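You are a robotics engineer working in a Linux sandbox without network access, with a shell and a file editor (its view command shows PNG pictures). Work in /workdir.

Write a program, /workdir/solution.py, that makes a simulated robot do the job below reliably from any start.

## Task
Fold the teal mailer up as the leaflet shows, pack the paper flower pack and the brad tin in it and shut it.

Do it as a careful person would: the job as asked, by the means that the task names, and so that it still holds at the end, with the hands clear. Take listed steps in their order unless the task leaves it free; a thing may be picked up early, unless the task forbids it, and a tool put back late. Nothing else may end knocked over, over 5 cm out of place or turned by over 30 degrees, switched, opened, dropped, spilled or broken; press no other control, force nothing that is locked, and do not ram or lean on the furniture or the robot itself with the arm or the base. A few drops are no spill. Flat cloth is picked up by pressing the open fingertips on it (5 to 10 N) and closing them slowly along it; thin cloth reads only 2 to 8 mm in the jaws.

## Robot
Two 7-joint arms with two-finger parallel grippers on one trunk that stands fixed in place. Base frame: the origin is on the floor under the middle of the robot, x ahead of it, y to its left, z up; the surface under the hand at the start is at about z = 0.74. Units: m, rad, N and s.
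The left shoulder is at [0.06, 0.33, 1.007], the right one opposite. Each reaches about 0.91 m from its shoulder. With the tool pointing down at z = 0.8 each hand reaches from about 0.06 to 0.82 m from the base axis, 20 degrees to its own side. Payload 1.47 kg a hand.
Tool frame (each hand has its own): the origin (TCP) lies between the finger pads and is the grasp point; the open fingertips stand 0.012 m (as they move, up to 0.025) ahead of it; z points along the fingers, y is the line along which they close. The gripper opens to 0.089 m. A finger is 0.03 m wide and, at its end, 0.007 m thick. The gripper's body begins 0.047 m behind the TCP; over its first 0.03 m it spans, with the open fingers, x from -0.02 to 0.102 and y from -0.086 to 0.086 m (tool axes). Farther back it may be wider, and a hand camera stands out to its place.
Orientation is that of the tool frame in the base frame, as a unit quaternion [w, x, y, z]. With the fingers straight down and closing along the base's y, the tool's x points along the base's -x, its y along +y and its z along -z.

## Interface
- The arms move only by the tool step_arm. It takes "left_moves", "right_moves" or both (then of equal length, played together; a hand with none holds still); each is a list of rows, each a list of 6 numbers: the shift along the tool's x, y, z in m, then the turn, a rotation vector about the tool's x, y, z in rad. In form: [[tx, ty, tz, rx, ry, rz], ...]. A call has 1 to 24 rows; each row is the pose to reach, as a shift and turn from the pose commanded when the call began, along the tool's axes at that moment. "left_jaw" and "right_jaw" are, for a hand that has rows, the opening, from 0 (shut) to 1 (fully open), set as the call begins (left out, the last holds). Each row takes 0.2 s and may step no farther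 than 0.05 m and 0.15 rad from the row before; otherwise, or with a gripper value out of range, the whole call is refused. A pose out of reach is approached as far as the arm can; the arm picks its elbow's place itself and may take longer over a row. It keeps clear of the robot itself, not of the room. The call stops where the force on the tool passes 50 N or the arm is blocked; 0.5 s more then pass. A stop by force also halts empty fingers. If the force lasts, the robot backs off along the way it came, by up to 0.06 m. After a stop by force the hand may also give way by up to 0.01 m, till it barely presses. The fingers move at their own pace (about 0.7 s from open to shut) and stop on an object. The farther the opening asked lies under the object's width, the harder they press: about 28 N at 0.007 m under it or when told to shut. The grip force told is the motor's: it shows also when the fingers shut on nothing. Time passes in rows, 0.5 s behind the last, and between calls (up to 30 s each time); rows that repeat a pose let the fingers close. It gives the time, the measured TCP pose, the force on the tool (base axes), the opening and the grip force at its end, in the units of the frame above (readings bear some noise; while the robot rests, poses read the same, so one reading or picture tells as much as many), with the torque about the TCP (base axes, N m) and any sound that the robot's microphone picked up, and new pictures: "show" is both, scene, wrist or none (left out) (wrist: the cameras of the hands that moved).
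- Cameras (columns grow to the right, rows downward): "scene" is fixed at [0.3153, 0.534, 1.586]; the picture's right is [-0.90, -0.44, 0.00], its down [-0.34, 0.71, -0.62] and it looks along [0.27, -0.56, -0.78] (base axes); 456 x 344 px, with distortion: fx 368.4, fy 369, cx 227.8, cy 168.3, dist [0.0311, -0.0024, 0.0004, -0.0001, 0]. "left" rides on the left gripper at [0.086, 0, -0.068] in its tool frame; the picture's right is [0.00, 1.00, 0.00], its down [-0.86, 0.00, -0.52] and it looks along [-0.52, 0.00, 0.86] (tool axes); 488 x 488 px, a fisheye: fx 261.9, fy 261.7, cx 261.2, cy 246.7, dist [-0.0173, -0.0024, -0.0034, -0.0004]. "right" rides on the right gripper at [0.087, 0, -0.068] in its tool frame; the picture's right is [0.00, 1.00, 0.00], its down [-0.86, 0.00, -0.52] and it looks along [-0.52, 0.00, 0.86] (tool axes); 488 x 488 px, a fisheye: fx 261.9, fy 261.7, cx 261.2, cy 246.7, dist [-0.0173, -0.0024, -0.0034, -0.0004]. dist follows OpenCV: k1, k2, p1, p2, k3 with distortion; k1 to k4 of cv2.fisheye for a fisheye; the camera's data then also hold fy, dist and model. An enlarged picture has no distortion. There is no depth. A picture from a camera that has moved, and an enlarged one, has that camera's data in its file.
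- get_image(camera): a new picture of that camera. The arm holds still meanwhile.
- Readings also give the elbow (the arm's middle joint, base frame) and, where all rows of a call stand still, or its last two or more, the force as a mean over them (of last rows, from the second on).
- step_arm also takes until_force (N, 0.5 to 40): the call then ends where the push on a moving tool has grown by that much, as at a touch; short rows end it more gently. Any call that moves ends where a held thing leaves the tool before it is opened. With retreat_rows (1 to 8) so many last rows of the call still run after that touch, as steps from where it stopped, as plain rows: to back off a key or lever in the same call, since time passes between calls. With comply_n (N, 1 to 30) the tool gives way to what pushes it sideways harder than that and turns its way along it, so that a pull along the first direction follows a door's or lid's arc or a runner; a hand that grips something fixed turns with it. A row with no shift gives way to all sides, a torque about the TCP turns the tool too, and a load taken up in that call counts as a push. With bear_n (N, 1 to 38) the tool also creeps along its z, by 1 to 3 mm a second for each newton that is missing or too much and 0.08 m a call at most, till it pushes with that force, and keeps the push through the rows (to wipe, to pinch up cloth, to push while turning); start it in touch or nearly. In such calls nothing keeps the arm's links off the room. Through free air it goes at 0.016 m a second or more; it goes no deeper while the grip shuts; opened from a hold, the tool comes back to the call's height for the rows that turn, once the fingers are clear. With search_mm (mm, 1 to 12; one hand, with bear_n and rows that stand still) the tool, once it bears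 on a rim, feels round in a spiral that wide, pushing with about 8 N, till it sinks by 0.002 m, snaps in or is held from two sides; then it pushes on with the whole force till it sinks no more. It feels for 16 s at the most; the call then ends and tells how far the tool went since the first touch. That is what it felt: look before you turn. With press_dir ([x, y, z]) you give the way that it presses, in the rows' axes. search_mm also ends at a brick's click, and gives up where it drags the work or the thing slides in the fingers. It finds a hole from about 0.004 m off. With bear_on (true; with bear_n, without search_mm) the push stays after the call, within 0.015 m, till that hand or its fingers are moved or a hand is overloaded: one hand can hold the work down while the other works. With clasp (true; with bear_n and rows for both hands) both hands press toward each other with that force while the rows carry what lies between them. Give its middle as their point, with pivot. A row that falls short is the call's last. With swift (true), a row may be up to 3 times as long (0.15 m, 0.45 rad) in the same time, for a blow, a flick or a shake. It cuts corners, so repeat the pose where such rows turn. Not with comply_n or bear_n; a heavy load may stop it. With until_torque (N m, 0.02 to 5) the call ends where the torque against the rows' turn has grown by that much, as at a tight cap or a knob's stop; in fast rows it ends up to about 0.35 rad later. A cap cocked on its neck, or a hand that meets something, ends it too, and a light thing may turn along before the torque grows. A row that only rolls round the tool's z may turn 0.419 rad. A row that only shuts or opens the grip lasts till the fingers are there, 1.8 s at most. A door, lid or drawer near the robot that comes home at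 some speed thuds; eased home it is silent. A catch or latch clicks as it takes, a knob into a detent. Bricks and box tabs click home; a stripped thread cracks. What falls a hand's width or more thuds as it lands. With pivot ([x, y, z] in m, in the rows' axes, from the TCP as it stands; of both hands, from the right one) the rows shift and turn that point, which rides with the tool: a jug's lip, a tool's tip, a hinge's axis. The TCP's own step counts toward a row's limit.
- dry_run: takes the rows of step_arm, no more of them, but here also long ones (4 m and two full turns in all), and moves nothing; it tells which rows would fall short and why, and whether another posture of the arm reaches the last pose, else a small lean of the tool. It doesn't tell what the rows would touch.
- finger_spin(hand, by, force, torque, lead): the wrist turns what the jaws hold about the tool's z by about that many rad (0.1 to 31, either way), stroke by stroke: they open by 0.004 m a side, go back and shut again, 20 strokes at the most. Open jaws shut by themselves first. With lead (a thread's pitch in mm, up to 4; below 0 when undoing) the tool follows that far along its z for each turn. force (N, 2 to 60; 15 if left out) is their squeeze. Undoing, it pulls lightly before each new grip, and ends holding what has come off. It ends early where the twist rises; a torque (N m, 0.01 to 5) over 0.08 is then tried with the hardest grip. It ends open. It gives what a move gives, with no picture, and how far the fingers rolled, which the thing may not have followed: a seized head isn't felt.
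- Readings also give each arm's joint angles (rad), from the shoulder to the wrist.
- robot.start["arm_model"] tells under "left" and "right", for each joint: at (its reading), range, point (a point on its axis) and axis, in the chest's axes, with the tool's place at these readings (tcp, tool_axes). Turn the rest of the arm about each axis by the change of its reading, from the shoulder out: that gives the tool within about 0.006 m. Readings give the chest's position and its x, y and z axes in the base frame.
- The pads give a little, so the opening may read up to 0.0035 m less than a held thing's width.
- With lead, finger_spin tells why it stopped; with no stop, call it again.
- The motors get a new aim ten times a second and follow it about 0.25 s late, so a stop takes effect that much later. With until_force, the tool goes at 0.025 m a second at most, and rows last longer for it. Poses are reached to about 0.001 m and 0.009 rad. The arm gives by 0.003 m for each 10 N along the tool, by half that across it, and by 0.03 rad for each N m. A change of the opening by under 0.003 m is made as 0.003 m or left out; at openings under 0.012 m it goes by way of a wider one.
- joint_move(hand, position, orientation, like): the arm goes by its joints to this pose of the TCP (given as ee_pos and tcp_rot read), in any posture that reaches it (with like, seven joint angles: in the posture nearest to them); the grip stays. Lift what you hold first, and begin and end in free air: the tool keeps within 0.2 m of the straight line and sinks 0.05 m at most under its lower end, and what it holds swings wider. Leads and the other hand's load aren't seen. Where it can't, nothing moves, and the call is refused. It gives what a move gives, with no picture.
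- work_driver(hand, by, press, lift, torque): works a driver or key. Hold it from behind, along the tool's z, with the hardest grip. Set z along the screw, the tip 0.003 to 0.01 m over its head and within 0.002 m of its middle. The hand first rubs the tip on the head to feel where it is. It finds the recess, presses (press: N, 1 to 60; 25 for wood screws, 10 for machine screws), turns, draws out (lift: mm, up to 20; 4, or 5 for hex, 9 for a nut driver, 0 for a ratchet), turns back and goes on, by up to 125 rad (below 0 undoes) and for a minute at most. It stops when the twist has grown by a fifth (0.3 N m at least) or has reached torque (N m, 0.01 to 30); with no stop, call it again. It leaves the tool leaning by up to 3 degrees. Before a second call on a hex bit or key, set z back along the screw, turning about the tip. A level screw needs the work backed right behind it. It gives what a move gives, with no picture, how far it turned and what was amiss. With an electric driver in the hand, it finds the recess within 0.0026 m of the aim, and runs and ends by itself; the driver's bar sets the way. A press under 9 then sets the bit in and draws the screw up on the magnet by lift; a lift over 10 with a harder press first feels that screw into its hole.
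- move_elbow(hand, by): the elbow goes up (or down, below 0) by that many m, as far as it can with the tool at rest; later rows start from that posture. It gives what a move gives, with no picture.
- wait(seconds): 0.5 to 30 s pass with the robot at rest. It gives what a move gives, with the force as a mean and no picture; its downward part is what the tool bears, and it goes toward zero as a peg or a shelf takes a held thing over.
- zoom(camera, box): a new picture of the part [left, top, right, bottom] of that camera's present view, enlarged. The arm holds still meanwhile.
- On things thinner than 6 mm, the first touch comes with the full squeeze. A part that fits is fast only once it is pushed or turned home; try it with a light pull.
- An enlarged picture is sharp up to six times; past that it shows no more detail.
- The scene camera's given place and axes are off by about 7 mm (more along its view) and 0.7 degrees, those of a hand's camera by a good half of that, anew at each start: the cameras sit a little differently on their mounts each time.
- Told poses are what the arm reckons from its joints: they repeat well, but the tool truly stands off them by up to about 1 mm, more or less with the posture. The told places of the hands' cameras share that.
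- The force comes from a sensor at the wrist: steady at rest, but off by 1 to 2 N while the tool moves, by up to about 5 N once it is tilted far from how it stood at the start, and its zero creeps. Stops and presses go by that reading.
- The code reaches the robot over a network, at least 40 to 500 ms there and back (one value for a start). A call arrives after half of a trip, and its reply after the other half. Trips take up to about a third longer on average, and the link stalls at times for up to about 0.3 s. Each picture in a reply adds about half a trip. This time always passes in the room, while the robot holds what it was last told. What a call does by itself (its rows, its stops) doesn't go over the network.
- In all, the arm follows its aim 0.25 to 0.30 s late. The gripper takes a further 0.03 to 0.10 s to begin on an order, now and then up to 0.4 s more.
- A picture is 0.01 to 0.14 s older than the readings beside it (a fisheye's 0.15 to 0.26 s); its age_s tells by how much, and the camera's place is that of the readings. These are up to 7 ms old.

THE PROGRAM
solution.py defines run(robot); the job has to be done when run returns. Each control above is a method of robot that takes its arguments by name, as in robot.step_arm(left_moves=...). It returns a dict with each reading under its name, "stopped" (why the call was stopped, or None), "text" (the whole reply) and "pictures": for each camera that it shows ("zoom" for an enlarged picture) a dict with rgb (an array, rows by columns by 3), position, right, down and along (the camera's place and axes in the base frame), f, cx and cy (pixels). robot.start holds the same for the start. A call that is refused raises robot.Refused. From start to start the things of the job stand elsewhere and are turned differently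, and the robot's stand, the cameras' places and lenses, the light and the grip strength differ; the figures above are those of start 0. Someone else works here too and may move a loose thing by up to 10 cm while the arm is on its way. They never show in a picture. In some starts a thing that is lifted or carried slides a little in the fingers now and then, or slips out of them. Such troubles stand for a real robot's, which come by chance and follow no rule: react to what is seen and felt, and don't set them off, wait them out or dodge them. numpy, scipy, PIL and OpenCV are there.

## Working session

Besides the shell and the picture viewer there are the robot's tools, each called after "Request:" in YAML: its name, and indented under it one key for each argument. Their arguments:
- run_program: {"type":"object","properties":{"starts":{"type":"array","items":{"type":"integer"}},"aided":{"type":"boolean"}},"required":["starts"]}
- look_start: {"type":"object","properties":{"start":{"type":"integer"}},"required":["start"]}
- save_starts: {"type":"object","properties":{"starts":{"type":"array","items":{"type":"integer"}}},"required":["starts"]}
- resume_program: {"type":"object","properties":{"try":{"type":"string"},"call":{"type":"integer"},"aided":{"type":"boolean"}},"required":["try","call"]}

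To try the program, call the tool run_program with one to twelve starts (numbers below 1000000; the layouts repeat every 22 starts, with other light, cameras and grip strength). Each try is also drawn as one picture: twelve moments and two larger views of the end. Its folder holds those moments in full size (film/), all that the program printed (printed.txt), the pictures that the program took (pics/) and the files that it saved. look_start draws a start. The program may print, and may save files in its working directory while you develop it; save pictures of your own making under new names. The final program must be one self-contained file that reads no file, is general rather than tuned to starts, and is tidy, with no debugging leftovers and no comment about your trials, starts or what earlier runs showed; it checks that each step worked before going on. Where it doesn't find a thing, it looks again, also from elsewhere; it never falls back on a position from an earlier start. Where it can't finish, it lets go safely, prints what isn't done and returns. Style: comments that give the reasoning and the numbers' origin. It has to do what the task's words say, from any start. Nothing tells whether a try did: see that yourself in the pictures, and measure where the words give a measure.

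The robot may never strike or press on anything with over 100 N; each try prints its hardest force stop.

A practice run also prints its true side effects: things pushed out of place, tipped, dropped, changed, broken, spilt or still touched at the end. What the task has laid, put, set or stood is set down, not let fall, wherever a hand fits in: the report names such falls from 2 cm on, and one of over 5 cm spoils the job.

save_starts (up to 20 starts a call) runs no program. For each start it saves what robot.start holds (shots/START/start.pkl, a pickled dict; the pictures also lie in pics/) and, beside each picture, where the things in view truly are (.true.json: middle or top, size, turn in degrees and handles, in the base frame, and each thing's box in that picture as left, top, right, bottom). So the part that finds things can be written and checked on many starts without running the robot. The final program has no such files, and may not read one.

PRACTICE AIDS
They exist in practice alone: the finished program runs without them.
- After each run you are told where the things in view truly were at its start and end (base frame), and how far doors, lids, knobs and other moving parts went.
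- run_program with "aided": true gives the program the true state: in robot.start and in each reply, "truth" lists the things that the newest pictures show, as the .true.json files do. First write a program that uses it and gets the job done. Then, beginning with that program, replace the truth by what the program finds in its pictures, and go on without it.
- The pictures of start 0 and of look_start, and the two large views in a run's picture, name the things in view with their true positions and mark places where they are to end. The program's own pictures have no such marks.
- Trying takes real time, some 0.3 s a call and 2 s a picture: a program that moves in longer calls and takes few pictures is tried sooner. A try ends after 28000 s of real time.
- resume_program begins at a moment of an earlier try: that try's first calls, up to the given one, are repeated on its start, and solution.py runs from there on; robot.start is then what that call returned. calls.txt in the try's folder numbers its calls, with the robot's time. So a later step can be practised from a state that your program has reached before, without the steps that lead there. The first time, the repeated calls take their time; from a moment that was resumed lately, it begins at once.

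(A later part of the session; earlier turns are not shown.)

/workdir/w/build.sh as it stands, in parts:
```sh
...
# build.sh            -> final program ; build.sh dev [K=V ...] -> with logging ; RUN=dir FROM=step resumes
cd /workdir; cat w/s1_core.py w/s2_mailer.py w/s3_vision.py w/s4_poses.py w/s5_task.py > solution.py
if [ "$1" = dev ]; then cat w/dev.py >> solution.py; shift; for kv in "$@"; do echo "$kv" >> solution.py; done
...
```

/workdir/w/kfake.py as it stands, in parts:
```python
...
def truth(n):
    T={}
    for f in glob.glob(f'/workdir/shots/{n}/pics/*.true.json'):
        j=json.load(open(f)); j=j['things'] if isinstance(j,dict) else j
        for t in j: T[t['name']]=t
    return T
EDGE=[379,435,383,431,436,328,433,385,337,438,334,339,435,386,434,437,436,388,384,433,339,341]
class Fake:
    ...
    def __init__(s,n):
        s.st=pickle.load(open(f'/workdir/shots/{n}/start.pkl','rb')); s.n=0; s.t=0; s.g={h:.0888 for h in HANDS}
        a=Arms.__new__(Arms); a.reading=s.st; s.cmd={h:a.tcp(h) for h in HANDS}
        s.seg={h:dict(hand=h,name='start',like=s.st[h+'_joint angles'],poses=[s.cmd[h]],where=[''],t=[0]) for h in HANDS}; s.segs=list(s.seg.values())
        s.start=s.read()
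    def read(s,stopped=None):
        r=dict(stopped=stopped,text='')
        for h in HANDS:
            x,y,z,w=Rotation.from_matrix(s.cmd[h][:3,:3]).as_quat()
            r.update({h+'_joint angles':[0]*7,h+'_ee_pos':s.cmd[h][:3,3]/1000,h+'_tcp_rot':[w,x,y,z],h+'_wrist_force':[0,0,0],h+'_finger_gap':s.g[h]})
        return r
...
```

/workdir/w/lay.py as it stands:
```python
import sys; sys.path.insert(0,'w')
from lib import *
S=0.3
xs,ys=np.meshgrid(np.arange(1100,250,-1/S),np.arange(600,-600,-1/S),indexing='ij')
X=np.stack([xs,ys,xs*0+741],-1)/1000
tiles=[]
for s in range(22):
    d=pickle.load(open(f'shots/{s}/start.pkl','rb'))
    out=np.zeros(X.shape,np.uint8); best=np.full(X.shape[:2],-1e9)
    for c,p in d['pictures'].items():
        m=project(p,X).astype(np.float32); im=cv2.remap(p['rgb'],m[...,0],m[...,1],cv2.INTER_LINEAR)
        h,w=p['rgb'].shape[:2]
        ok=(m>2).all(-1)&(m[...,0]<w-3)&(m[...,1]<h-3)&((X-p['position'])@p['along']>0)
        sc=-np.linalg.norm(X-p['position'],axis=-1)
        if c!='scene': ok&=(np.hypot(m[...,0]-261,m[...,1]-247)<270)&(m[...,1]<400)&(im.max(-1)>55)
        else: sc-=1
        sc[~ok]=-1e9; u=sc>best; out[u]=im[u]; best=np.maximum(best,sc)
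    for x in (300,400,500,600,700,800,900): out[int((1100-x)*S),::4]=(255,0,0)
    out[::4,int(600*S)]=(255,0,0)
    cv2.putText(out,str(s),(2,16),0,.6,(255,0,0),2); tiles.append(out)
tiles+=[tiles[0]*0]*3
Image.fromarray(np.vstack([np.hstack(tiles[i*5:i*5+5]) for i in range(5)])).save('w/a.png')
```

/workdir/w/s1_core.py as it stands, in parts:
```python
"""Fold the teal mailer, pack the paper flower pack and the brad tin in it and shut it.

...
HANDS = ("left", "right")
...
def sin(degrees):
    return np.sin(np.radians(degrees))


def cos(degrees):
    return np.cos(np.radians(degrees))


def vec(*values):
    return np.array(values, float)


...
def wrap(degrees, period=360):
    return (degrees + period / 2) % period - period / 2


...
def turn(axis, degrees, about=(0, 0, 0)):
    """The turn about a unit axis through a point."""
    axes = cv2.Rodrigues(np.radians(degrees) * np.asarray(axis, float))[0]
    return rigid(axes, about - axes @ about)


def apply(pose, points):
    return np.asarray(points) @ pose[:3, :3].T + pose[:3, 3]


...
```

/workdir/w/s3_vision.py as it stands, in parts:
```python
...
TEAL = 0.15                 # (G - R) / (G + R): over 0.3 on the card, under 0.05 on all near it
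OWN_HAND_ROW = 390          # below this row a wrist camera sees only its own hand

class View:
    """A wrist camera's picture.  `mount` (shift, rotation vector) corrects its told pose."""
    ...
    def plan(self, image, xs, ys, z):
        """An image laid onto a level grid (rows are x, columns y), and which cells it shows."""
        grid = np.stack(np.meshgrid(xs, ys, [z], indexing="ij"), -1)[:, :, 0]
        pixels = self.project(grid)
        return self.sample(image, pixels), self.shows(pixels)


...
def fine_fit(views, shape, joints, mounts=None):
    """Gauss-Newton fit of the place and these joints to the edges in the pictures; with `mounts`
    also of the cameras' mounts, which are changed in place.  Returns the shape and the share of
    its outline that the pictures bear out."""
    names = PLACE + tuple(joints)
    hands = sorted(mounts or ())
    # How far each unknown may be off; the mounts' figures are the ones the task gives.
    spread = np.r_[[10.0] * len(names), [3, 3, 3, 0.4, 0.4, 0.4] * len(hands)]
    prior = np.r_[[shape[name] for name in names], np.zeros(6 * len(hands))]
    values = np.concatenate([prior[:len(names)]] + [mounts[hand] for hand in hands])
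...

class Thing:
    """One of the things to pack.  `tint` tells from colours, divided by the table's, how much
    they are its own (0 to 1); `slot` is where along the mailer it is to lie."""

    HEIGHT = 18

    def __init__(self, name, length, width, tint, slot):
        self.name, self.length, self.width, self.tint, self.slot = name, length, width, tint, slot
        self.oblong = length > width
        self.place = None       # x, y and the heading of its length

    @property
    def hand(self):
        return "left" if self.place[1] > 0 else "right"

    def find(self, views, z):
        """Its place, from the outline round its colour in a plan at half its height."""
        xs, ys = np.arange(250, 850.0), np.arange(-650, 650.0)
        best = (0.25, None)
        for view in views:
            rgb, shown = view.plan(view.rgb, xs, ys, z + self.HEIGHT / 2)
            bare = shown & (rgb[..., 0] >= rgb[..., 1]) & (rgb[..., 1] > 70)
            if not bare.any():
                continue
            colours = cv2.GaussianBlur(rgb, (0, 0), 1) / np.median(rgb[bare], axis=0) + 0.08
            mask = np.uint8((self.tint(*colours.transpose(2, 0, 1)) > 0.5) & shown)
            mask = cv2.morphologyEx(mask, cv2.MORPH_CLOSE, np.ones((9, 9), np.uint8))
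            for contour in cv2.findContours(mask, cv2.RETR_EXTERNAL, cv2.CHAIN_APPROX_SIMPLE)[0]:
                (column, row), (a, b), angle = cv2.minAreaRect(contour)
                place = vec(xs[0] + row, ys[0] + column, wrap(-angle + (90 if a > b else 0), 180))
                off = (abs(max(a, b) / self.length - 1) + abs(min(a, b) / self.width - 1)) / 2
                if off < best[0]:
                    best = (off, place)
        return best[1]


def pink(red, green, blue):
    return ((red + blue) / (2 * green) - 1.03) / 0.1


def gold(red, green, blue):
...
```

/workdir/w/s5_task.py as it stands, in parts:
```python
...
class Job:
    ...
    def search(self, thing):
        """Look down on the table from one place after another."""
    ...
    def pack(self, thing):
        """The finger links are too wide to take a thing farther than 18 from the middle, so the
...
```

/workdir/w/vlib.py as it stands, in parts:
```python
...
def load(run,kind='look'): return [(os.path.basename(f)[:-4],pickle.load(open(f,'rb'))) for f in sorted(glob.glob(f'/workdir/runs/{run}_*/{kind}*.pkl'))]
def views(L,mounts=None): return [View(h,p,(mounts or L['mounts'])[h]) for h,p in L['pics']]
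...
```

View /tmp/m.png

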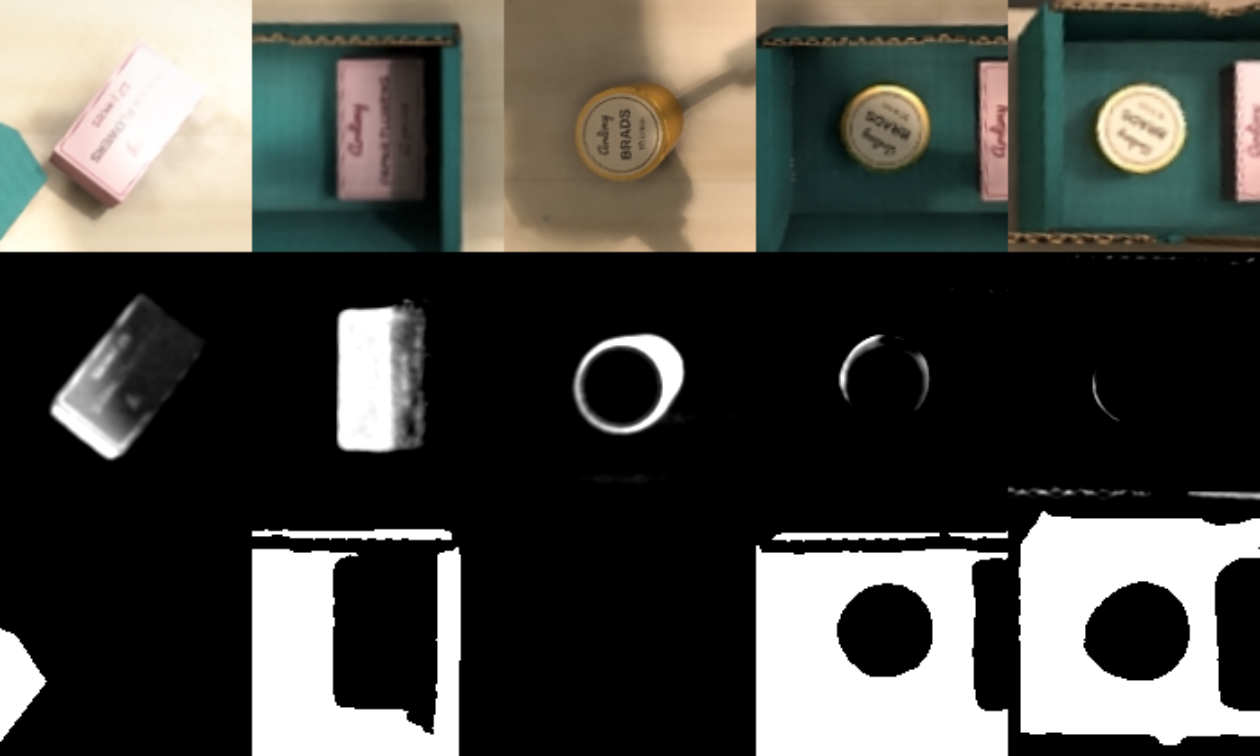

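View /tmp/m2.png

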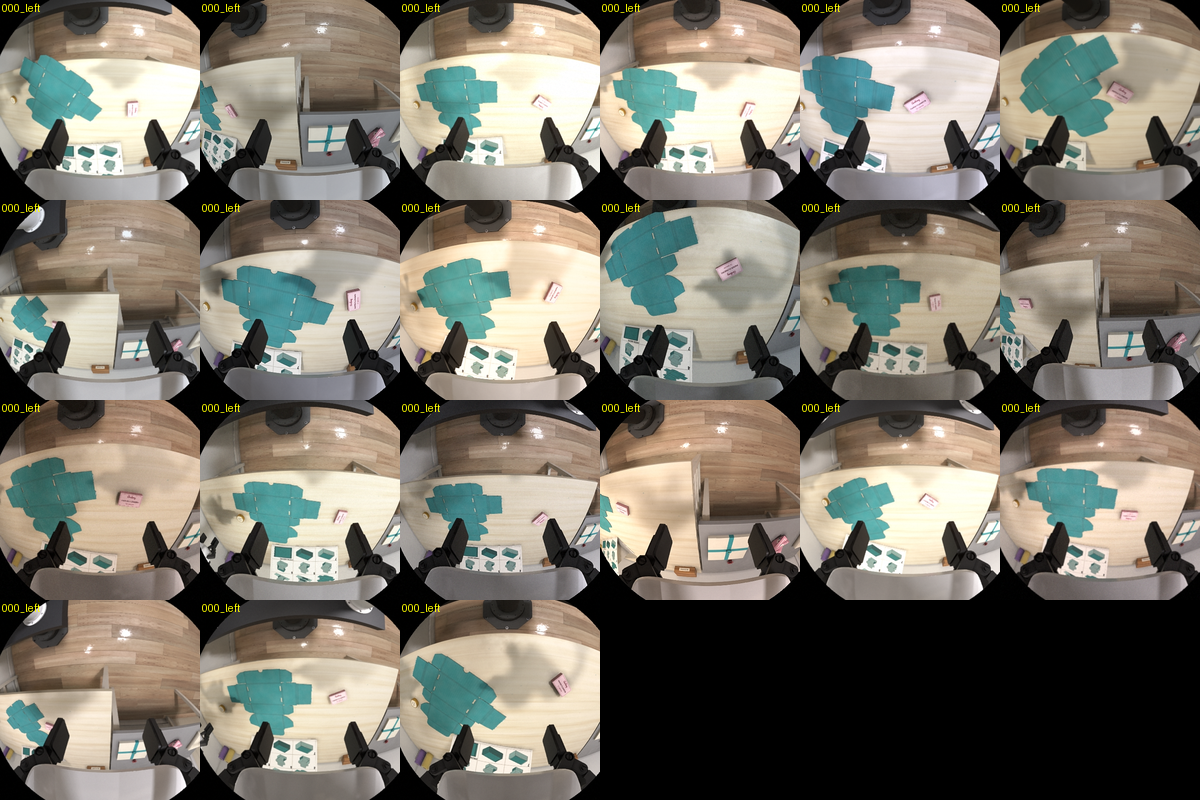

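```bash
cd /workdir && python3 - <<'E'
import re
s=open('w/s3_vision.py').read()
a=s.index('    def find(self, views, z):'); b=s.index('def pink(')
s=s[:a]+'''    def find(self, views, z, edge):
        """Its place, from the patch of the right size in a plan at half its height."""
        xs, ys = np.arange(edge, 880.0), np.arange(-620, 620.0)
        best = (0.3, None)
        for view in views:
            for doubt, mask in self.masks(*view.plan(view.rgb, xs, ys, z + self.HEIGHT / 2)):
                mask = cv2.morphologyEx(np.uint8(mask), cv2.MORPH_CLOSE, np.ones((5, 5), np.uint8))
                _, labels, boxes, _ = cv2.connectedComponentsWithStats(mask)
                spans = boxes[:, 2:4] / self.width
                for label in np.flatnonzero(((spans > 0.7) & (spans < 2.6)).all(1)):
                    centre, sides, angle = cv2.minAreaRect(np.argwhere(labels == label))
                    if sides[0] < sides[1]:
                        sides, angle = sides[::-1], angle + 90
                    place = vec(xs[0] + centre[0], ys[0] + centre[1], wrap(angle, 180))
                    # Seen aslant, its sides add to its outline.
                    ray = apply(turn(Z, -angle), view.eye - (*place[:2], z + self.HEIGHT / 2))
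                    size = (self.length, self.width) + self.HEIGHT * np.abs(ray[:2]) / ray[2]
                    misfit = np.abs(sides / size - 1).max() + doubt
                    if misfit < best[0]:
                        best = (misfit, place)
        return best[1]

    def masks(self, rgb, shown):
        """Where it may be, each with a doubt: plainly its colour, that colour paled by glare,
        and anything that isn't teal, which sets it off in the mailer."""
        rgb = cv2.GaussianBlur(rgb, (0, 0), 1)
        warm = shown & (rgb[..., 0] > 0.9 * rgb[..., 1]) & (rgb[..., 0] > 30)
        if not warm.any():
            return []
        tint = self.tint(*(rgb / np.median(rgb[warm], axis=0) + 0.08).transpose(2, 0, 1))
        return [(0, shown & (tint > 0.5)), (0.05, shown & (tint > 0.2)), (0.05, warm)]


'''+s[b:]
open('w/s3_vision.py','w').write(s)
E
cat > w/t_things.py <<'E'
exec(open('/workdir/w/vlib.py').read())
import json,time
TH={t.name:t for t in (Thing("paper flower pack", 75, 46, pink, 41),Thing("brad tin", 49, 49, gold, -18))}
def err(th,V,z,t,edge=335):
    p=th.find(V,z,edge)
    if p is None: return None
    e=p-vec(1000*t['centre'][0],1000*t['centre'][1],t['yaw']); e[2]=wrap(e[2],180)*th.oblong; return e
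for run in sys.argv[1:]:
    if run=='shots':
        for n in range(22):
            st=pickle.load(open(f'/workdir/shots/{n}/start.pkl','rb')); T={}
            for f in glob.glob(f'/workdir/shots/{n}/pics/*.true.json'):
                j=json.load(open(f))
                for x in (j['things'] if isinstance(j,dict) else j): T[x['name']]=x
            V=[View(h,st['pictures'][h],np.zeros(6)) for h in HANDS]
            print(n,*[err(th,V,740,T[k]) if k in T else '?' for k,th in TH.items()],end=' | ' if n%2==0 else '\n')
        continue
    for name,L in load(run,'thing'):
        t0=time.time(); print(run,name,L['name'][-4:],err(TH[L['name']],views(L)[-1:],L['z'],L['T'][L['name']]),round(time.time()-t0,1))
E
python3 w/t_things.py shots 044 049 051
```

```text
0 [-5.  -4.   0.2] None | 1 [0.2 1.1 0.7] None
2 [-6.5 -7.9  0.3] None | 3 [ -7.3 -12.7   0.7] None
4 [ 3.4 -1.9 -0.5] None | 5 [-9.2  0.6 -1.7] None
6 [ 14.7  -2.5 -42.3] None | 7 [-4.1 -1.5  0.1] None
8 [-2.7 -2.3 -0.1] None | 9 [ 1.5 -2.6 -1.7] [-260.  273.   -0.]
10 [ 3.6  1.6 -0. ] None | 11 [ 2.1  0.6 -0.5] None
12 [-4.   9.4  0.1] None | 13 [ 0.9 -2.3 -0.6] None
14 [ 1.9  1.  -0. ] [-1.5  0.  -0. ] | 15 [-5.2 -8.4 -0.9] None
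16 [3.7 1.1 0.6] None | 17 [-0.5 -0.2 -0.7] None
18 [-1.7 -4.8  0.3] None | 19 None None
20 [ 0.9  1.1 -0.4] [ 2.3 -3.8 -0. ] | 21 [ 7.6 -3.3 -0.5] None
044 thing016 pack [ 1.4 -0.3 -0.4] 0.1
044 thing018 pack [ 1.5 -1.1 -0.1] 0.1
044 thing030  tin [-1.5 -1.   0. ] 0.1
044 thing032  tin [-2.7 -1.2  0. ] 0.1
049 thing017 pack [ 0.3 -0.9 -0.9] 0.1
049 thing019 pack [-1.4  0.8 -1.3] 0.1
049 thing031  tin [ 1.5 -1.   0. ] 0.1
049 thing033  tin [ 2.5 -1.5  0. ] 0.1
051 thing215 pack [ 1.1  1.3 -0.3] 0.1
051 thing217 pack [ 1.5  2.  -0. ] 0.1
051 thing242 pack [-1.5  1.  -1. ] 0.1
051 thing247  tin [3. 0. 0.] 0.1
051 thing249  tin [ 1. -1. -0.] 0.1
051 thing272  tin [0.  1.5 0. ] 0.1
051 thing277  tin None 0.1
051 thing281  tin None 0.1
051 thing285  tin None 0.1
051 thing289  tin None 0.1
051 thing293  tin [-0.5 -8.   0. ] 0.1
051 thing297  tin [1.3 3.3 0. ] 0.1
```

```bash
cd /workdir && cat > /tmp/v3.py <<'E'
exec(open('/workdir/w/vlib.py').read())
import json
th=Thing("brad tin", 49, 49, gold, -18); rows=[]
for n in (0,2,3,4,5,7,8,10,12,13,15,17):
    st=pickle.load(open(f'/workdir/shots/{n}/start.pkl','rb')); T={}
    for f in glob.glob(f'/workdir/shots/{n}/pics/*.true.json'):
        j=json.load(open(f))
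        for x in (j['things'] if isinstance(j,dict) else j): T[x['name']]=x
    v=View('right',st['pictures']['right'],np.zeros(6)); t=T['brad tin']
    cx,cy=round(1000*t['centre'][0]),round(1000*t['centre'][1])
    xs, ys = np.arange(335, 880.0), np.arange(-620, 620.0)
    rgb,shown=v.plan(v.rgb,xs,ys,749); M=th.masks(rgb,shown)
    sl=(slice(cx-335-50,cx-335+50),slice(cy+620-50,cy+620+50))
    rows.append(np.vstack([rgb[sl]]+[np.repeat(m[sl][...,None]*255,3,2) for _,m in M[:2]]))
cv2.imwrite('/tmp/m.png',np.uint8(np.hstack(rows))[...,::-1])
E
python3 /tmp/v3.py
```

```text
(no output)
```

View /tmp/m.png

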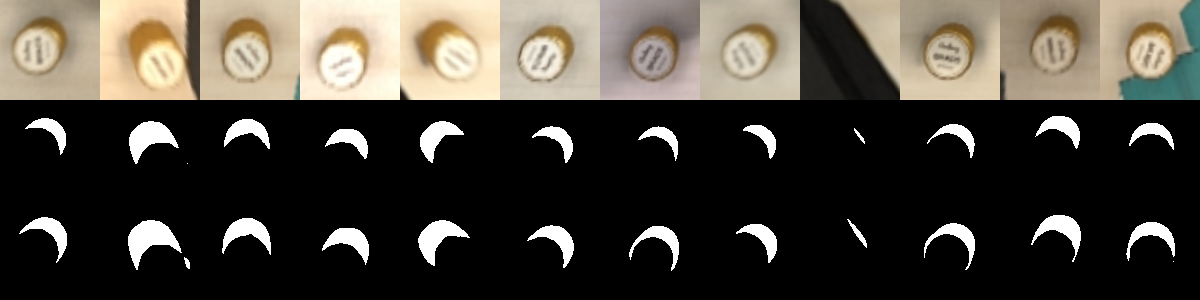

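```bash
cd /workdir && python3 - <<'E'
s=open('w/s3_vision.py').read()
a=s.index('class Thing:'); b=s.index('def pink(')
s=s[:a]+'''class Thing:
    """One of the things to pack.  `tint` tells from colours, divided by the table's, how much
    they are its own (0 to 1); `label` is the share of its top's width that has another colour;
    `slot` is where along the mailer it is to lie."""

    HEIGHT = 18
    DRAWING, PATCH = 111, 161       # cells of 1 mm across a drawing and the patch it is sought in

    def __init__(self, name, length, width, tint, label, slot):
        self.name, self.length, self.width = name, length, width
        self.tint, self.label, self.slot = tint, label, slot
        self.oblong = length > width
        self.place = None           # x, y and the heading of its length

    @property
    def hand(self):
        return "left" if self.place[1] > 0 else "right"

    def find(self, views, z, edge):
        """Its place, by matching a drawing of it to plans at half its height."""
        xs, ys, level = np.arange(edge, 880.0), np.arange(-620, 620.0), z + self.HEIGHT / 2
        best = (0.62, None)
        for view in views:
            for evidence, label, doubt in self.clues(*view.plan(view.rgb, xs, ys, level)):
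                for patch, centre in self.patches(evidence):
                    spot = vec(xs[0], ys[0]) + centre
                    for heading in range(-90, 90, 2) if self.oblong else (0,):
                        drawing = self.drawing(view.eye - (*spot, level), heading, label)
                        scores = cv2.matchTemplate(patch, drawing, cv2.TM_CCOEFF_NORMED)
                        _, score, _, cell = cv2.minMaxLoc(scores)
                        if score - doubt > best[0]:
                            place = spot + cell[::-1] - (self.PATCH - self.DRAWING) / 2
                            best = (score - doubt, vec(*place, heading))
        return best[1]

    def clues(self, rgb, shown):
        """Its own colour, which glare may pale, and whatever isn't teal, which sets it off inside
        the mailer but holds for the other thing too."""
        rgb = cv2.GaussianBlur(rgb, (0, 0), 1)
        warm = shown & (rgb[..., 0] > 0.9 * rgb[..., 1]) & (rgb[..., 0] > 30)
        if warm.any():
            tint = self.tint(*(rgb / np.median(rgb[warm], axis=0) + 0.08).transpose(2, 0, 1))
            yield np.float32(np.clip(2 * tint, 0, 1) * shown), self.label, 0
            yield np.float32(warm), 0, 0.2

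    def patches(self, evidence):
        """Each blot of about its size by itself, with the row and column of its middle."""
        count, blots, boxes, centres = cv2.connectedComponentsWithStats(np.uint8(evidence > 0.4))
        for blot in range(1, count):
            if 0.6 * self.width < boxes[blot, 2:4].max() < 1.7 * self.length:
                near = cv2.dilate(np.uint8(blots == blot), np.ones((9, 9), np.uint8))
                yield (cv2.getRectSubPix(evidence * near, (self.PATCH,) * 2, tuple(centres[blot])),
                       centres[blot][::-1])

    def drawing(self, eye, heading, label):
        """How it shows in the plan, seen from `eye` (counted from its middle)."""
        if self.oblong:
            rim = vec((1, 1, 0), (1, -1, 0), (-1, -1, 0), (-1, 1, 0))
        else:
            rim = vec(*[(cos(angle), sin(angle), 0) for angle in range(0, 360, 15)])
        rim = apply(turn(Z, heading), rim * (self.length / 2, self.width / 2, 0))
        top, bottom = rim + self.HEIGHT / 2 * Z, rim - self.HEIGHT / 2 * Z
        image = np.zeros((self.DRAWING,) * 2, np.float32)
        layers = [(np.vstack([top, bottom]), 1), (top * (label, label, 1), 0)]
        for points, value in layers[:2 if label else 1]:
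            seen = eye + (points - eye) * (eye[2] / (eye[2] - points[:, 2:]))
            cells = np.int32(16 * (seen[:, 1::-1] + self.DRAWING // 2))
            cv2.fillConvexPoly(image, cv2.convexHull(cells), value, shift=4)
        return cv2.GaussianBlur(image, (0, 0), 1)


'''+s[b:]
open('w/s3_vision.py','w').write(s)
t=open('w/t_things.py').read().replace('pink, 41','pink, 0, 41').replace('gold, -18','gold, 0.86, -18')
t=t.replace("def err(","_m=cv2.minMaxLoc\nS=[]\ndef mm(a):\n    r=_m(a); S.append((r[1],sys._getframe(1).f_locals['doubt'],sys._getframe(1).f_locals['spot'])); return r\ncv2.minMaxLoc=mm\ndef err(")
t=t.replace("    p=th.find(V,z,edge)\n    if p is None: return None","    S.clear(); p=th.find(V,z,edge); c=1000*vec(*t['centre'][:2])\n    sc='%.2f/%.2f'%(max([s-d for s,d,q in S if np.linalg.norm(q-c)<35]+[0]),max([s-d for s,d,q in S if np.linalg.norm(q-c)>=35]+[0]))\n    if p is None: return 'None '+sc").replace("return e\n","return f'{e} {sc}'\n")
t=t.replace("err(th,V,740,T[k])","err(th,V,740,T[k],EDGE[n])").replace("import json,time","import json,time,re\nexec(re.search(r'EDGE ?=.*?\\]',open('/workdir/w/kfake.py').read(),re.S).group(0))")
open('w/t_things.py','w').write(t)
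E
grep -n EDGE w/kfake.py | head -3; python3 w/t_things.py shots 044 049 051
```

```text
29:EDGE=[379,435,383,431,436,328,433,385,337,438,334,339,435,386,434,437,436,388,384,433,339,341]
74:        T=truth(s.n); m=T['teal mailer']; s.shape=flat_shape(1000*m['centre'][0],1000*m['centre'][1],740,m['yaw']+90); s.edge=EDGE[s.n]
0 [-6.  -5.1 -1. ] 0.85/0.36 [-7.3 -4.2 -0. ] 0.88/0.00 | 1 [-0.5  1.4 -1. ] 0.99/0.36 None 0.00/0.34
2 [-7.5 -7.5 -1. ] 0.86/0.78 [ 4.4  6.3 -0. ] 0.91/0.00 | 3 [ -8.9 -13.2   1. ] 0.80/0.67 [-4.4 -7.3 -0. ] 0.91/0.00
4 [ 2.7 -1.9  0. ] 0.99/0.31 [ 7.6 -6.7  0. ] 0.85/0.07 | 5 [-10.2   0.5  -1. ] 0.99/0.00 [-16.4   7.8  -0. ] 0.88/0.00
6 [ 10.1   1.9 -23. ] 0.71/0.51 [ 2.  0. -0.] 0.86/0.69 | 7 [-5.  -2.1  1. ] 0.99/0.53 [-5.2  5.6  0. ] 0.91/0.27
8 None 0.60/0.34 [-3.1 -5.5  0. ] 0.92/0.00 | 9 [ 0.8 -2.6 -1. ] 0.95/0.60 [ 0.6 15.1 -0. ] 0.88/0.22
10 [ 3.8  0.6 -1. ] 0.99/0.00 [ 0.4 -1.4 -0. ] 0.81/0.40 | 11 [1.4 0.  1. ] 0.99/0.45 [ 1.6  8.6 -0. ] 0.88/0.00
12 [-5.1  9.7  0. ] 0.97/0.00 None 0.00/0.08 | 13 [ 0.  -2.9  0. ] 0.99/0.44 [ 0.9 -1.2 -0. ] 0.85/0.00
14 [2.  1.2 1. ] 0.99/0.55 [ 2.1 -0.5  0. ] 0.90/0.00 | 15 [-5.7 -8.1 -1. ] 0.99/0.55 [-5.7 -9.1 -0. ] 0.92/0.13
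16 [ 3.2  2.8 -1. ] 0.80/0.30 [-2.1  0.7 -0. ] 0.63/0.26 | 17 [-2.5  0.3 -1. ] 0.74/0.39 [-1.1  6.7  0. ] 0.86/0.00
18 [-2.4 -5.8  0. ] 0.99/0.51 [  1.6 -13.   -0. ] 0.87/0.00 | 19 [-14.4 -11.4  71. ] 0.76/0.00 None 0.60/0.00
20 [ 1. -0. -2.] 0.98/0.53 [ 2.7 -5.6  0. ] 0.91/0.32 | 21 [ 7.4 -4.   1. ] 0.97/0.00 [ 4.5 14.7  0. ] 0.89/0.00
044 thing016 pack [1.3 1.8 0. ] 0.99/0.00 0.4
044 thing018 pack [1.6 0.9 0. ] 0.99/0.00 0.2
044 thing030  tin [-0.  -0.8 -0. ] 0.92/0.00 0.1
044 thing032  tin [-0.7 -1.5 -0. ] 0.93/0.00 0.1
049 thing017 pack [ 2.2 -3.8  1. ] 0.68/0.00 0.2
049 thing019 pack [ 1.5 -2.3 -1. ] 0.78/0.00 0.2
049 thing031  tin [ 0.4  0.8 -0. ] 0.96/0.00 0.1
049 thing033  tin [ 0.4  1.4 -0. ] 0.95/0.00 0.1
051 thing215 pack [ 0.1 -0.3  0. ] 0.99/0.00 0.2
051 thing217 pack [-0.4 -0.4  0. ] 1.00/0.00 0.2
051 thing242 pack [-1.2  1.2 -1. ] 0.96/0.00 0.3
051 thing247  tin [ 0.6  1.7 -0. ] 0.93/0.00 0.1
051 thing249  tin [ 0.5  1.3 -0. ] 0.94/0.30 0.1
051 thing272  tin [-1.3  1.7 -0. ] 0.75/0.48 0.1
051 thing277  tin None 0.00/0.28 0.1
051 thing281  tin None 0.00/0.34 0.1
051 thing285  tin None 0.00/0.16 0.1
051 thing289  tin None 0.39/0.17 0.1
051 thing293  tin [-0.4 -6.9 -0. ] 0.74/0.46 0.1
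051 thing297  tin [ 1.   1.8 -0. ] 0.76/0.47 0.1
```

```bash
cd /workdir && cat > /tmp/v3.py <<'E'
exec(open('/workdir/w/vlib.py').read())
import json
th=Thing("p", 75, 46, pink, 0,41); rows=[]
for n in (2,3,8,17):
    st=pickle.load(open(f'/workdir/shots/{n}/start.pkl','rb'))
    v=View('left',st['pictures']['left'],np.zeros(6))
    xs, ys = np.arange(385, 880.0), np.arange(-100, 620.0)
    rgb,shown=v.plan(v.rgb,xs,ys,749); M=list(th.clues(rgb,shown))
    rows.append(np.vstack([rgb]+[np.repeat(m[...,None]*255,3,2) for m,_,_ in M[:1]]))
cv2.imwrite('/tmp/m.png',cv2.resize(np.uint8(np.hstack(rows))[...,::-1],None,fx=.45,fy=.45))
E
python3 /tmp/v3.py
```

```text
(no output)
```

View /tmp/m.png

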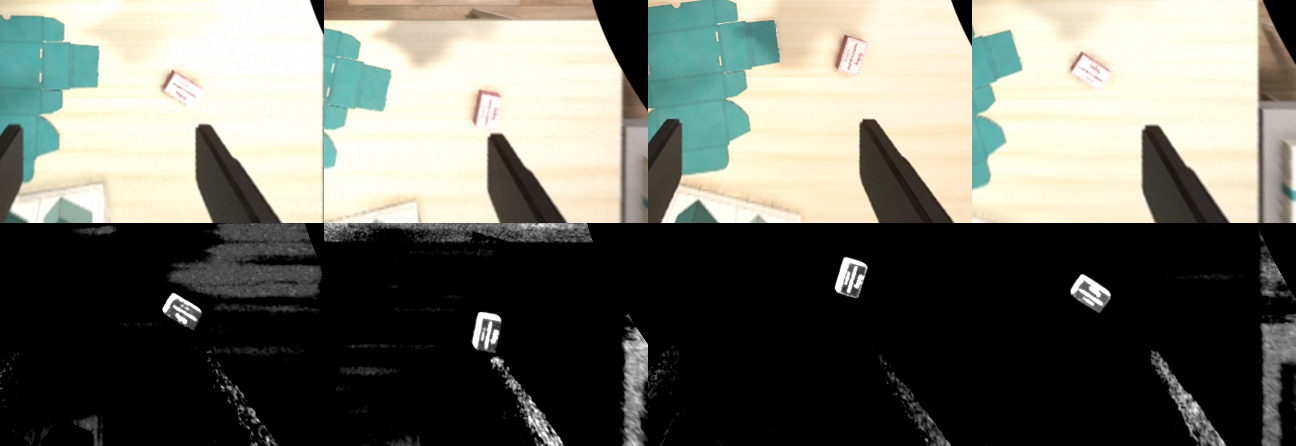

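```bash
cd /workdir && python3 - <<'E'
s=open('w/s3_vision.py').read()
s=s.replace("    return ((red + blue) / (2 * green) - 1.03) / 0.1","    return np.minimum((red + blue) / (2 * green) - 1.03, red / green - 1) / 0.1")
s=s.replace("""            yield np.float32(np.clip(2 * tint, 0, 1) * shown), self.label, 0
""","""            own = np.float32(np.clip(2 * tint, 0, 1) * shown)
            yield cv2.morphologyEx(own, cv2.MORPH_CLOSE, DISC), self.label, 0
""").replace("Its own colour, which glare may pale, and whatever isn't teal, which sets it off inside\n        the mailer but holds for the other thing too.","Its own colour, filled in where glare leaves only the print; and whatever isn't teal,\n        which sets it off inside the mailer but holds for the other thing too.")
s=s.replace("OWN_HAND_ROW = 390 ","DISC = cv2.getStructuringElement(cv2.MORPH_ELLIPSE, (17, 17))\nOWN_HAND_ROW = 390 ")
open('w/s3_vision.py','w').write(s)
E
python3 w/t_things.py shots 044 049 051
```

```text
0 [-6.6 -4.9 -1. ] 0.75/0.70 [-7.3 -4.3 -0. ] 0.88/0.00 | 1 [-0.5  1.4 -1. ] 0.99/0.36 None 0.00/0.34
2 [-8.  -8.9  1. ] 0.71/0.56 [ 4.3  5.7 -0. ] 0.91/0.00 | 3 [ -9.2 -14.1   1. ] 0.79/0.60 [-4.4 -7.4 -0. ] 0.91/0.00
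4 [ 2.7 -1.9  0. ] 0.99/0.65 [ 7.6 -6.7  0. ] 0.85/0.07 | 5 [-10.2   0.5  -1. ] 0.99/0.00 [-16.4   7.8  -0. ] 0.88/0.00
6 [-3.5 -4.2 -9. ] 0.74/0.68 [ 2.  0. -0.] 0.86/0.69 | 7 [-5.  -2.1  1. ] 0.99/0.63 [-5.2  5.6  0. ] 0.91/0.27
8 [-5.7 -3.9 -1. ] 0.69/0.31 [-2.1 -6.5  0. ] 0.92/0.00 | 9 [ 0.7 -3.2 -1. ] 0.93/0.65 [ 0.7 15.1 -0. ] 0.88/0.23
10 [ 3.8  0.6 -1. ] 0.99/0.00 [ 0.4 -1.4 -0. ] 0.81/0.40 | 11 [ 1.3 -0.   1. ] 0.99/0.68 [ 1.6  8.6 -0. ] 0.88/0.00
12 [-5.1  9.7  0. ] 0.97/0.57 None 0.00/0.08 | 13 [ 0.  -2.9  0. ] 0.99/0.29 [ 1.  -1.2 -0. ] 0.85/0.00
14 [ 1.4  1.4 -1. ] 0.94/0.72 [ 2.3 -0.3  0. ] 0.91/0.00 | 15 [-5.7 -8.1 -1. ] 0.99/0.66 [-5.6 -9.1 -0. ] 0.92/0.13
16 [ 2.9  3.5 -1. ] 0.72/0.39 [-1.8  0.6 -0. ] 0.64/0.26 | 17 [253.5 216.9 -27. ] 0.68/0.74 [-1.1  6.7  0. ] 0.86/0.00
18 [-2.4 -5.8  0. ] 0.99/0.58 [  1.6 -13.   -0. ] 0.87/0.00 | 19 [-13.4 -12.3  67. ] 0.76/0.00 None 0.60/0.00
20 [ 0.8 -0.  -2. ] 0.95/0.58 [ 2.1 -4.8  0. ] 0.91/0.32 | 21 [ 7.4 -4.   1. ] 0.97/0.00 [ 4.5 14.7  0. ] 0.89/0.00
044 thing016 pack [1.3 1.8 0. ] 0.99/0.53 0.9
044 thing018 pack [1.6 0.9 0. ] 0.99/0.59 0.5
044 thing030  tin [-0.2 -0.8 -0. ] 0.92/0.00 0.1
044 thing032  tin [-0.8 -1.4 -0. ] 0.92/0.00 0.1
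049 thing017 pack None 0.60/0.00 0.2
049 thing019 pack [ 1.4 -1.6 -3. ] 0.75/0.00 0.2
049 thing031  tin [ 0.5  0.7 -0. ] 0.96/0.00 0.1
049 thing033  tin [ 0.4  1.4 -0. ] 0.95/0.23 0.1
051 thing215 pack [ 0.1 -0.3  0. ] 0.99/0.00 0.2
051 thing217 pack [-0.4 -0.4  0. ] 1.00/0.00 0.2
051 thing242 pack [-1.6  1.9 -1. ] 0.96/0.00 0.3
051 thing247  tin [ 0.6  1.7 -0. ] 0.93/0.00 0.1
051 thing249  tin [ 0.6  1.3 -0. ] 0.94/0.30 0.1
051 thing272  tin [-1.3  1.7 -0. ] 0.75/0.48 0.1
051 thing277  tin None 0.00/0.30 0.1
051 thing281  tin None 0.00/0.34 0.1
051 thing285  tin None 0.00/0.16 0.1
051 thing289  tin None 0.39/0.58 0.1
051 thing293  tin [-0.4 -6.9 -0. ] 0.74/0.46 0.1
051 thing297  tin [ 1.   1.8 -0. ] 0.76/0.47 0.1
```

```bash
cd /workdir && python3 - <<'E'
s=open('w/s3_vision.py').read()
s=s.replace("red / green - 1) / 0.1","red / green - 0.96) / 0.1")
a=s.index("    def clues("); b=s.index("    def drawing(")
s=s[:a]+'''    def clues(self, rgb, shown):
        """Its own colour, also where glare leaves just a trace of it; and whatever isn't teal,
        which sets it off inside the mailer but holds for the other thing too."""
        rgb = cv2.GaussianBlur(rgb, (0, 0), 1)
        warm = shown & (rgb[..., 0] > 0.9 * rgb[..., 1]) & (rgb[..., 0] > 30)
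        if warm.any():
            tint = self.tint(*(rgb / np.median(rgb[warm], axis=0) + 0.08).transpose(2, 0, 1))
            yield 1.5 * tint * shown, self.label, 0
            yield 5 * tint * shown, self.label, 0.05
            yield 5 * warm, 0, 0.2

    def patches(self, evidence):
        """Each blot of about its size by itself, with the row and column of its middle.  Grain
        makes blots too, but none with a core of five times the threshold."""
        count, blots, boxes, centres = cv2.connectedComponentsWithStats(np.uint8(evidence > 0.4))
        for blot in range(1, count):
            if (0.6 * self.width < boxes[blot, 2:4].max() < 1.7 * self.length
                    and (evidence[blots == blot] > 0.55 * 5).sum() > 60):
                near = cv2.dilate(np.uint8(blots == blot), np.ones((9, 9), np.uint8))
                alone = np.float32(np.clip(evidence, 0, 1) * near)
                yield (cv2.getRectSubPix(alone, (self.PATCH,) * 2, tuple(centres[blot])),
                       centres[blot][::-1])

'''+s[b:]
s=s.replace("DISC = cv2.getStructuringElement(cv2.MORPH_ELLIPSE, (17, 17))\n","")
s=s.replace("""            yield 1.5 * tint * shown, self.label, 0
            yield 5 * tint * shown, self.label, 0.05
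            yield 5 * warm, 0, 0.2
""","""            yield tint * shown, 0.6, self.label, 0
            yield tint * shown, 0.2, self.label, 0.05
            yield 1.0 * warm, 1, 0, 0.2
""").replace("def patches(self, evidence):","def patches(self, evidence, enough):").replace("""Grain
        makes blots too, but none with a core of five times the threshold.\"\"\"
        count, blots, boxes, centres = cv2.connectedComponentsWithStats(np.uint8(evidence > 0.4))""","""Grain
        makes faint blots too, but none with a core of full colour.\"\"\"
        faint = np.clip(evidence / enough, 0, 1)
        count, blots, boxes, centres = cv2.connectedComponentsWithStats(np.uint8(faint > 0.4))""").replace("> 0.55 * 5).sum() > 60","> 0.6).sum() > 60").replace("""                alone = np.float32(np.clip(evidence, 0, 1) * near)
                yield (cv2.getRectSubPix(alone, (self.PATCH,) * 2, tuple(centres[blot])),
                       centres[blot][::-1])""","""                alone = np.float32(faint * near)
                yield (cv2.getRectSubPix(alone, (self.PATCH,) * 2, tuple(centres[blot])),
                       centres[blot][::-1])""").replace("for evidence, label, doubt in","for evidence, enough, label, doubt in").replace("self.patches(evidence):","self.patches(evidence, enough):")
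open('w/s3_vision.py','w').write(s)
E
python3 w/t_things.py shots 044 049 051
```

```text
0 [-5.6 -5.  -1. ] 0.90/0.00 [-7.5 -4.1 -0. ] 0.88/0.00 | 1 [-0.6  1.5 -1. ] 0.99/0.36 None 0.00/0.34
2 [-6.6 -7.8  1. ] 0.83/0.00 [ 4.2  6.1 -0. ] 0.91/0.00 | 3 [ -8.3 -13.3  -1. ] 0.83/0.00 [-4.5 -7.2 -0. ] 0.91/0.00
4 [ 2.7 -1.8  0. ] 0.98/0.00 [ 7.3 -6.5  0. ] 0.84/0.07 | 5 [-10.1   0.5  -1. ] 0.99/0.00 [-16.5   7.9  -0. ] 0.87/0.00
6 [  8.2   1.1 -19. ] 0.71/0.46 [ 1.8 -0.  -0. ] 0.86/0.68 | 7 [-5.  -2.2  1. ] 0.99/0.15 [-5.2  5.8  0. ] 0.90/0.27
8 None 0.48/0.00 [-2.2 -6.2  0. ] 0.92/0.00 | 9 [ 1.  -2.7 -1. ] 0.93/0.00 [ 0.5 15.2 -0. ] 0.87/0.00
10 [ 3.7  0.6 -1. ] 0.99/0.00 [ 0.3 -1.1 -0. ] 0.80/0.00 | 11 [1.4 0.  1. ] 0.99/0.30 [ 2.4  8.8 -0. ] 0.87/0.00
12 [-5.1  9.8  0. ] 0.97/0.00 None 0.00/0.08 | 13 [-0.  -2.9  0. ] 0.98/0.00 [ 1.5 -0.8 -0. ] 0.85/0.00
14 [1.9 1.2 1. ] 0.97/0.00 [2.2 0.1 0. ] 0.90/0.00 | 15 [-5.8 -8.2 -1. ] 0.99/0.63 [-5.7 -8.9 -0. ] 0.91/0.13
16 [ 2.6  3.8 -1. ] 0.67/0.00 [-2.1  0.6 -0. ] 0.63/0.00 | 17 [-3.   0.5  3. ] 0.65/0.00 [-1.1  6.9  0. ] 0.86/0.00
18 [-2.5 -5.9  0. ] 0.98/0.39 [  1.5 -12.8  -0. ] 0.87/0.00 | 19 [-14.4 -11.4  71. ] 0.76/0.00 None 0.60/0.00
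20 [ 0.9  0.  -2. ] 0.97/0.39 [ 2.3 -4.8  0. ] 0.91/0.32 | 21 [ 7.5 -4.1  1. ] 0.97/0.00 [ 4.5 15.   0. ] 0.89/0.00
044 thing016 pack [1.3 1.8 0. ] 0.99/0.00 0.5
044 thing018 pack [1.6 0.8 0. ] 0.99/0.00 0.3
044 thing030  tin [-0.5 -0.9 -0. ] 0.91/0.00 0.1
044 thing032  tin [-0.2 -1.3 -0. ] 0.92/0.00 0.1
049 thing017 pack [ 2.1 -3.8  1. ] 0.64/0.00 0.3
049 thing019 pack [ 1.1 -1.8 -1. ] 0.76/0.00 0.3
049 thing031  tin [ 0.2  1.1 -0. ] 0.96/0.00 0.1
049 thing033  tin [ 0.1  0.8 -0. ] 0.95/0.00 0.1
051 thing215 pack [ 0.1 -0.3  0. ] 1.00/0.00 0.3
051 thing217 pack [-0.4 -0.4  0. ] 1.00/0.00 0.3
051 thing242 pack [-1.3  1.8 -1. ] 0.95/0.00 0.4
051 thing247  tin [ 1.4  1.1 -0. ] 0.94/0.00 0.1
051 thing249  tin [ 0.2  0.9 -0. ] 0.94/0.30 0.1
051 thing272  tin [-1.3  1.7 -0. ] 0.75/0.48 0.1
051 thing277  tin None 0.00/0.17 0.1
051 thing281  tin None 0.00/0.00 0.1
051 thing285  tin None 0.00/0.16 0.1
051 thing289  tin None 0.39/0.00 0.1
051 thing293  tin [-0.4 -6.9 -0. ] 0.74/0.46 0.1
051 thing297  tin [ 1.   1.8 -0. ] 0.76/0.47 0.1
```

```bash
cd /workdir && python3 - <<'E'
s=open('w/s3_vision.py').read()
s=s.replace("""                near = cv2.dilate(np.uint8(blots == blot), np.ones((9, 9), np.uint8))
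                alone = np.float32(faint * near)
                yield (cv2.getRectSubPix(alone, (self.PATCH,) * 2, tuple(centres[blot])),
                       centres[blot][::-1])""","""                alone = np.float32(faint * cv2.dilate(np.uint8(blots == blot), disc))
                patch = cv2.getRectSubPix(alone, (self.PATCH,) * 2, tuple(centres[blot]))
                yield cv2.morphologyEx(patch, cv2.MORPH_CLOSE, disc), centres[blot][::-1]""")
s=s.replace("""        faint = np.clip(evidence / enough, 0, 1)
""","""        faint = np.clip(evidence / enough, 0, 1)
        disc = cv2.getStructuringElement(cv2.MORPH_ELLIPSE, (17, 17))
""").replace("yield 1.0 * warm, 1, 0, 0.2","yield 1.0 * warm, 1, 0, 0.25").replace("best = (0.62, None)","best = (0.55, None)").replace("np.arange(edge, 880.0), np.arange(-620, 620.0)","np.arange(edge, 830.0), np.arange(-600, 600.0)")
open('w/s3_vision.py','w').write(s)
E
python3 w/t_things.py shots 049 051 | sed 's/\[ */[/g; s/  */ /g'; python3 w/lay.py 2>/dev/null | head -30
```

```text
0 [-5.7 -4.9 -1. ] 0.93/0.00 [-7.4 -4.1 -0. ] 0.88/0.00 | 1 [-0.5 1.5 -1. ] 0.99/0.47 None 0.00/0.34
2 [-6.3 -6.9 1. ] 0.93/0.00 [4.2 6.1 -0. ] 0.91/0.00 | 3 [-8.1 -13.1 -1. ] 0.92/0.00 [-4.4 -7.3 -0. ] 0.91/0.00
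4 [2.7 -1.8 0. ] 0.99/0.00 [8.3 -6.5 0. ] 0.84/0.07 | 5 [-10.2 -0.5 -1. ] 0.99/0.00 [-16.5 7.9 -0. ] 0.87/0.00
6 [2.8 -7.3 -73. ] 0.77/0.61 [1.9 -0. -0. ] 0.86/0.68 | 7 [-5. -2.2 1. ] 0.99/0.21 [-5.2 5.8 0. ] 0.90/0.36
8 [-4.3 -3.9 -1. ] 0.59/0.00 [-2.2 -6.4 0. ] 0.92/0.00 | 9 [0.4 -2.8 -1. ] 0.96/0.00 [0.6 15.2 -0. ] 0.88/0.00
10 [3.7 0.6 -1. ] 0.99/0.00 [0.3 -1. -0. ] 0.80/0.00 | 11 [1.4 0. 1. ] 0.99/0.36 [2.4 8.8 -0. ] 0.87/0.00
12 [-5.1 9.8 0. ] 0.96/0.34 None 0.00/0.25 | 13 [-0. -2.9 0. ] 0.98/0.00 [1.5 -0.8 -0. ] 0.85/0.00
14 [1.9 1.2 1. ] 0.99/0.47 [-2.8 -3.7 0. ] 0.90/0.00 | 15 [-5.8 -8.2 -1. ] 0.99/0.34 [-5.7 -8.9 -0. ] 0.92/0.23
16 [2.6 3.9 -1. ] 0.79/0.21 [-2.1 0.6 -0. ] 0.63/0.00 | 17 [-1.6 -0.5 -1. ] 0.92/0.00 [-1. 6.8 0. ] 0.86/0.00
18 [-2.5 -5.9 0. ] 0.98/0.61 [1.5 -12.8 -0. ] 0.87/0.00 | 19 [-14.4 -11.4 71. ] 0.76/0.00 [-7.3 -11.2 -0. ] 0.60/0.00
20 [0.9 0. -2. ] 0.98/0.00 [3.2 -5.8 0. ] 0.91/0.00 | 21 [7.5 -4.1 1. ] 0.97/0.00 [4.4 15. 0. ] 0.89/0.00
049 thing017 pack [2.4 -3.9 1. ] 0.67/0.00 0.3
049 thing019 pack [1.1 -1.8 -1. ] 0.80/0.00 0.3
049 thing031 tin [0.3 1. -0. ] 0.96/0.00 0.1
049 thing033 tin [0.1 1. -0. ] 0.94/0.00 0.1
051 thing215 pack [0.1 -0.2 0. ] 1.00/0.00 0.3
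051 thing217 pack [-0.4 -0.4 0. ] 1.00/0.00 0.3
051 thing242 pack [-1.2 1.6 -1. ] 0.96/0.00 0.4
051 thing247 tin [1.4 1.1 -0. ] 0.94/0.00 0.1
051 thing249 tin [0.1 1. -0. ] 0.94/0.00 0.1
051 thing272 tin [-1.3 1.7 -0. ] 0.70/0.42 0.1
051 thing277 tin None 0.00/0.12 0.1
051 thing281 tin None 0.00/0.00 0.1
051 thing285 tin None 0.00/0.11 0.1
051 thing289 tin None 0.34/0.00 0.1
051 thing293 tin [-0.4 -7.6 -0. ] 0.73/0.41 0.1
051 thing297 tin [1. 1.8 -0. ] 0.71/0.42 0.1
```

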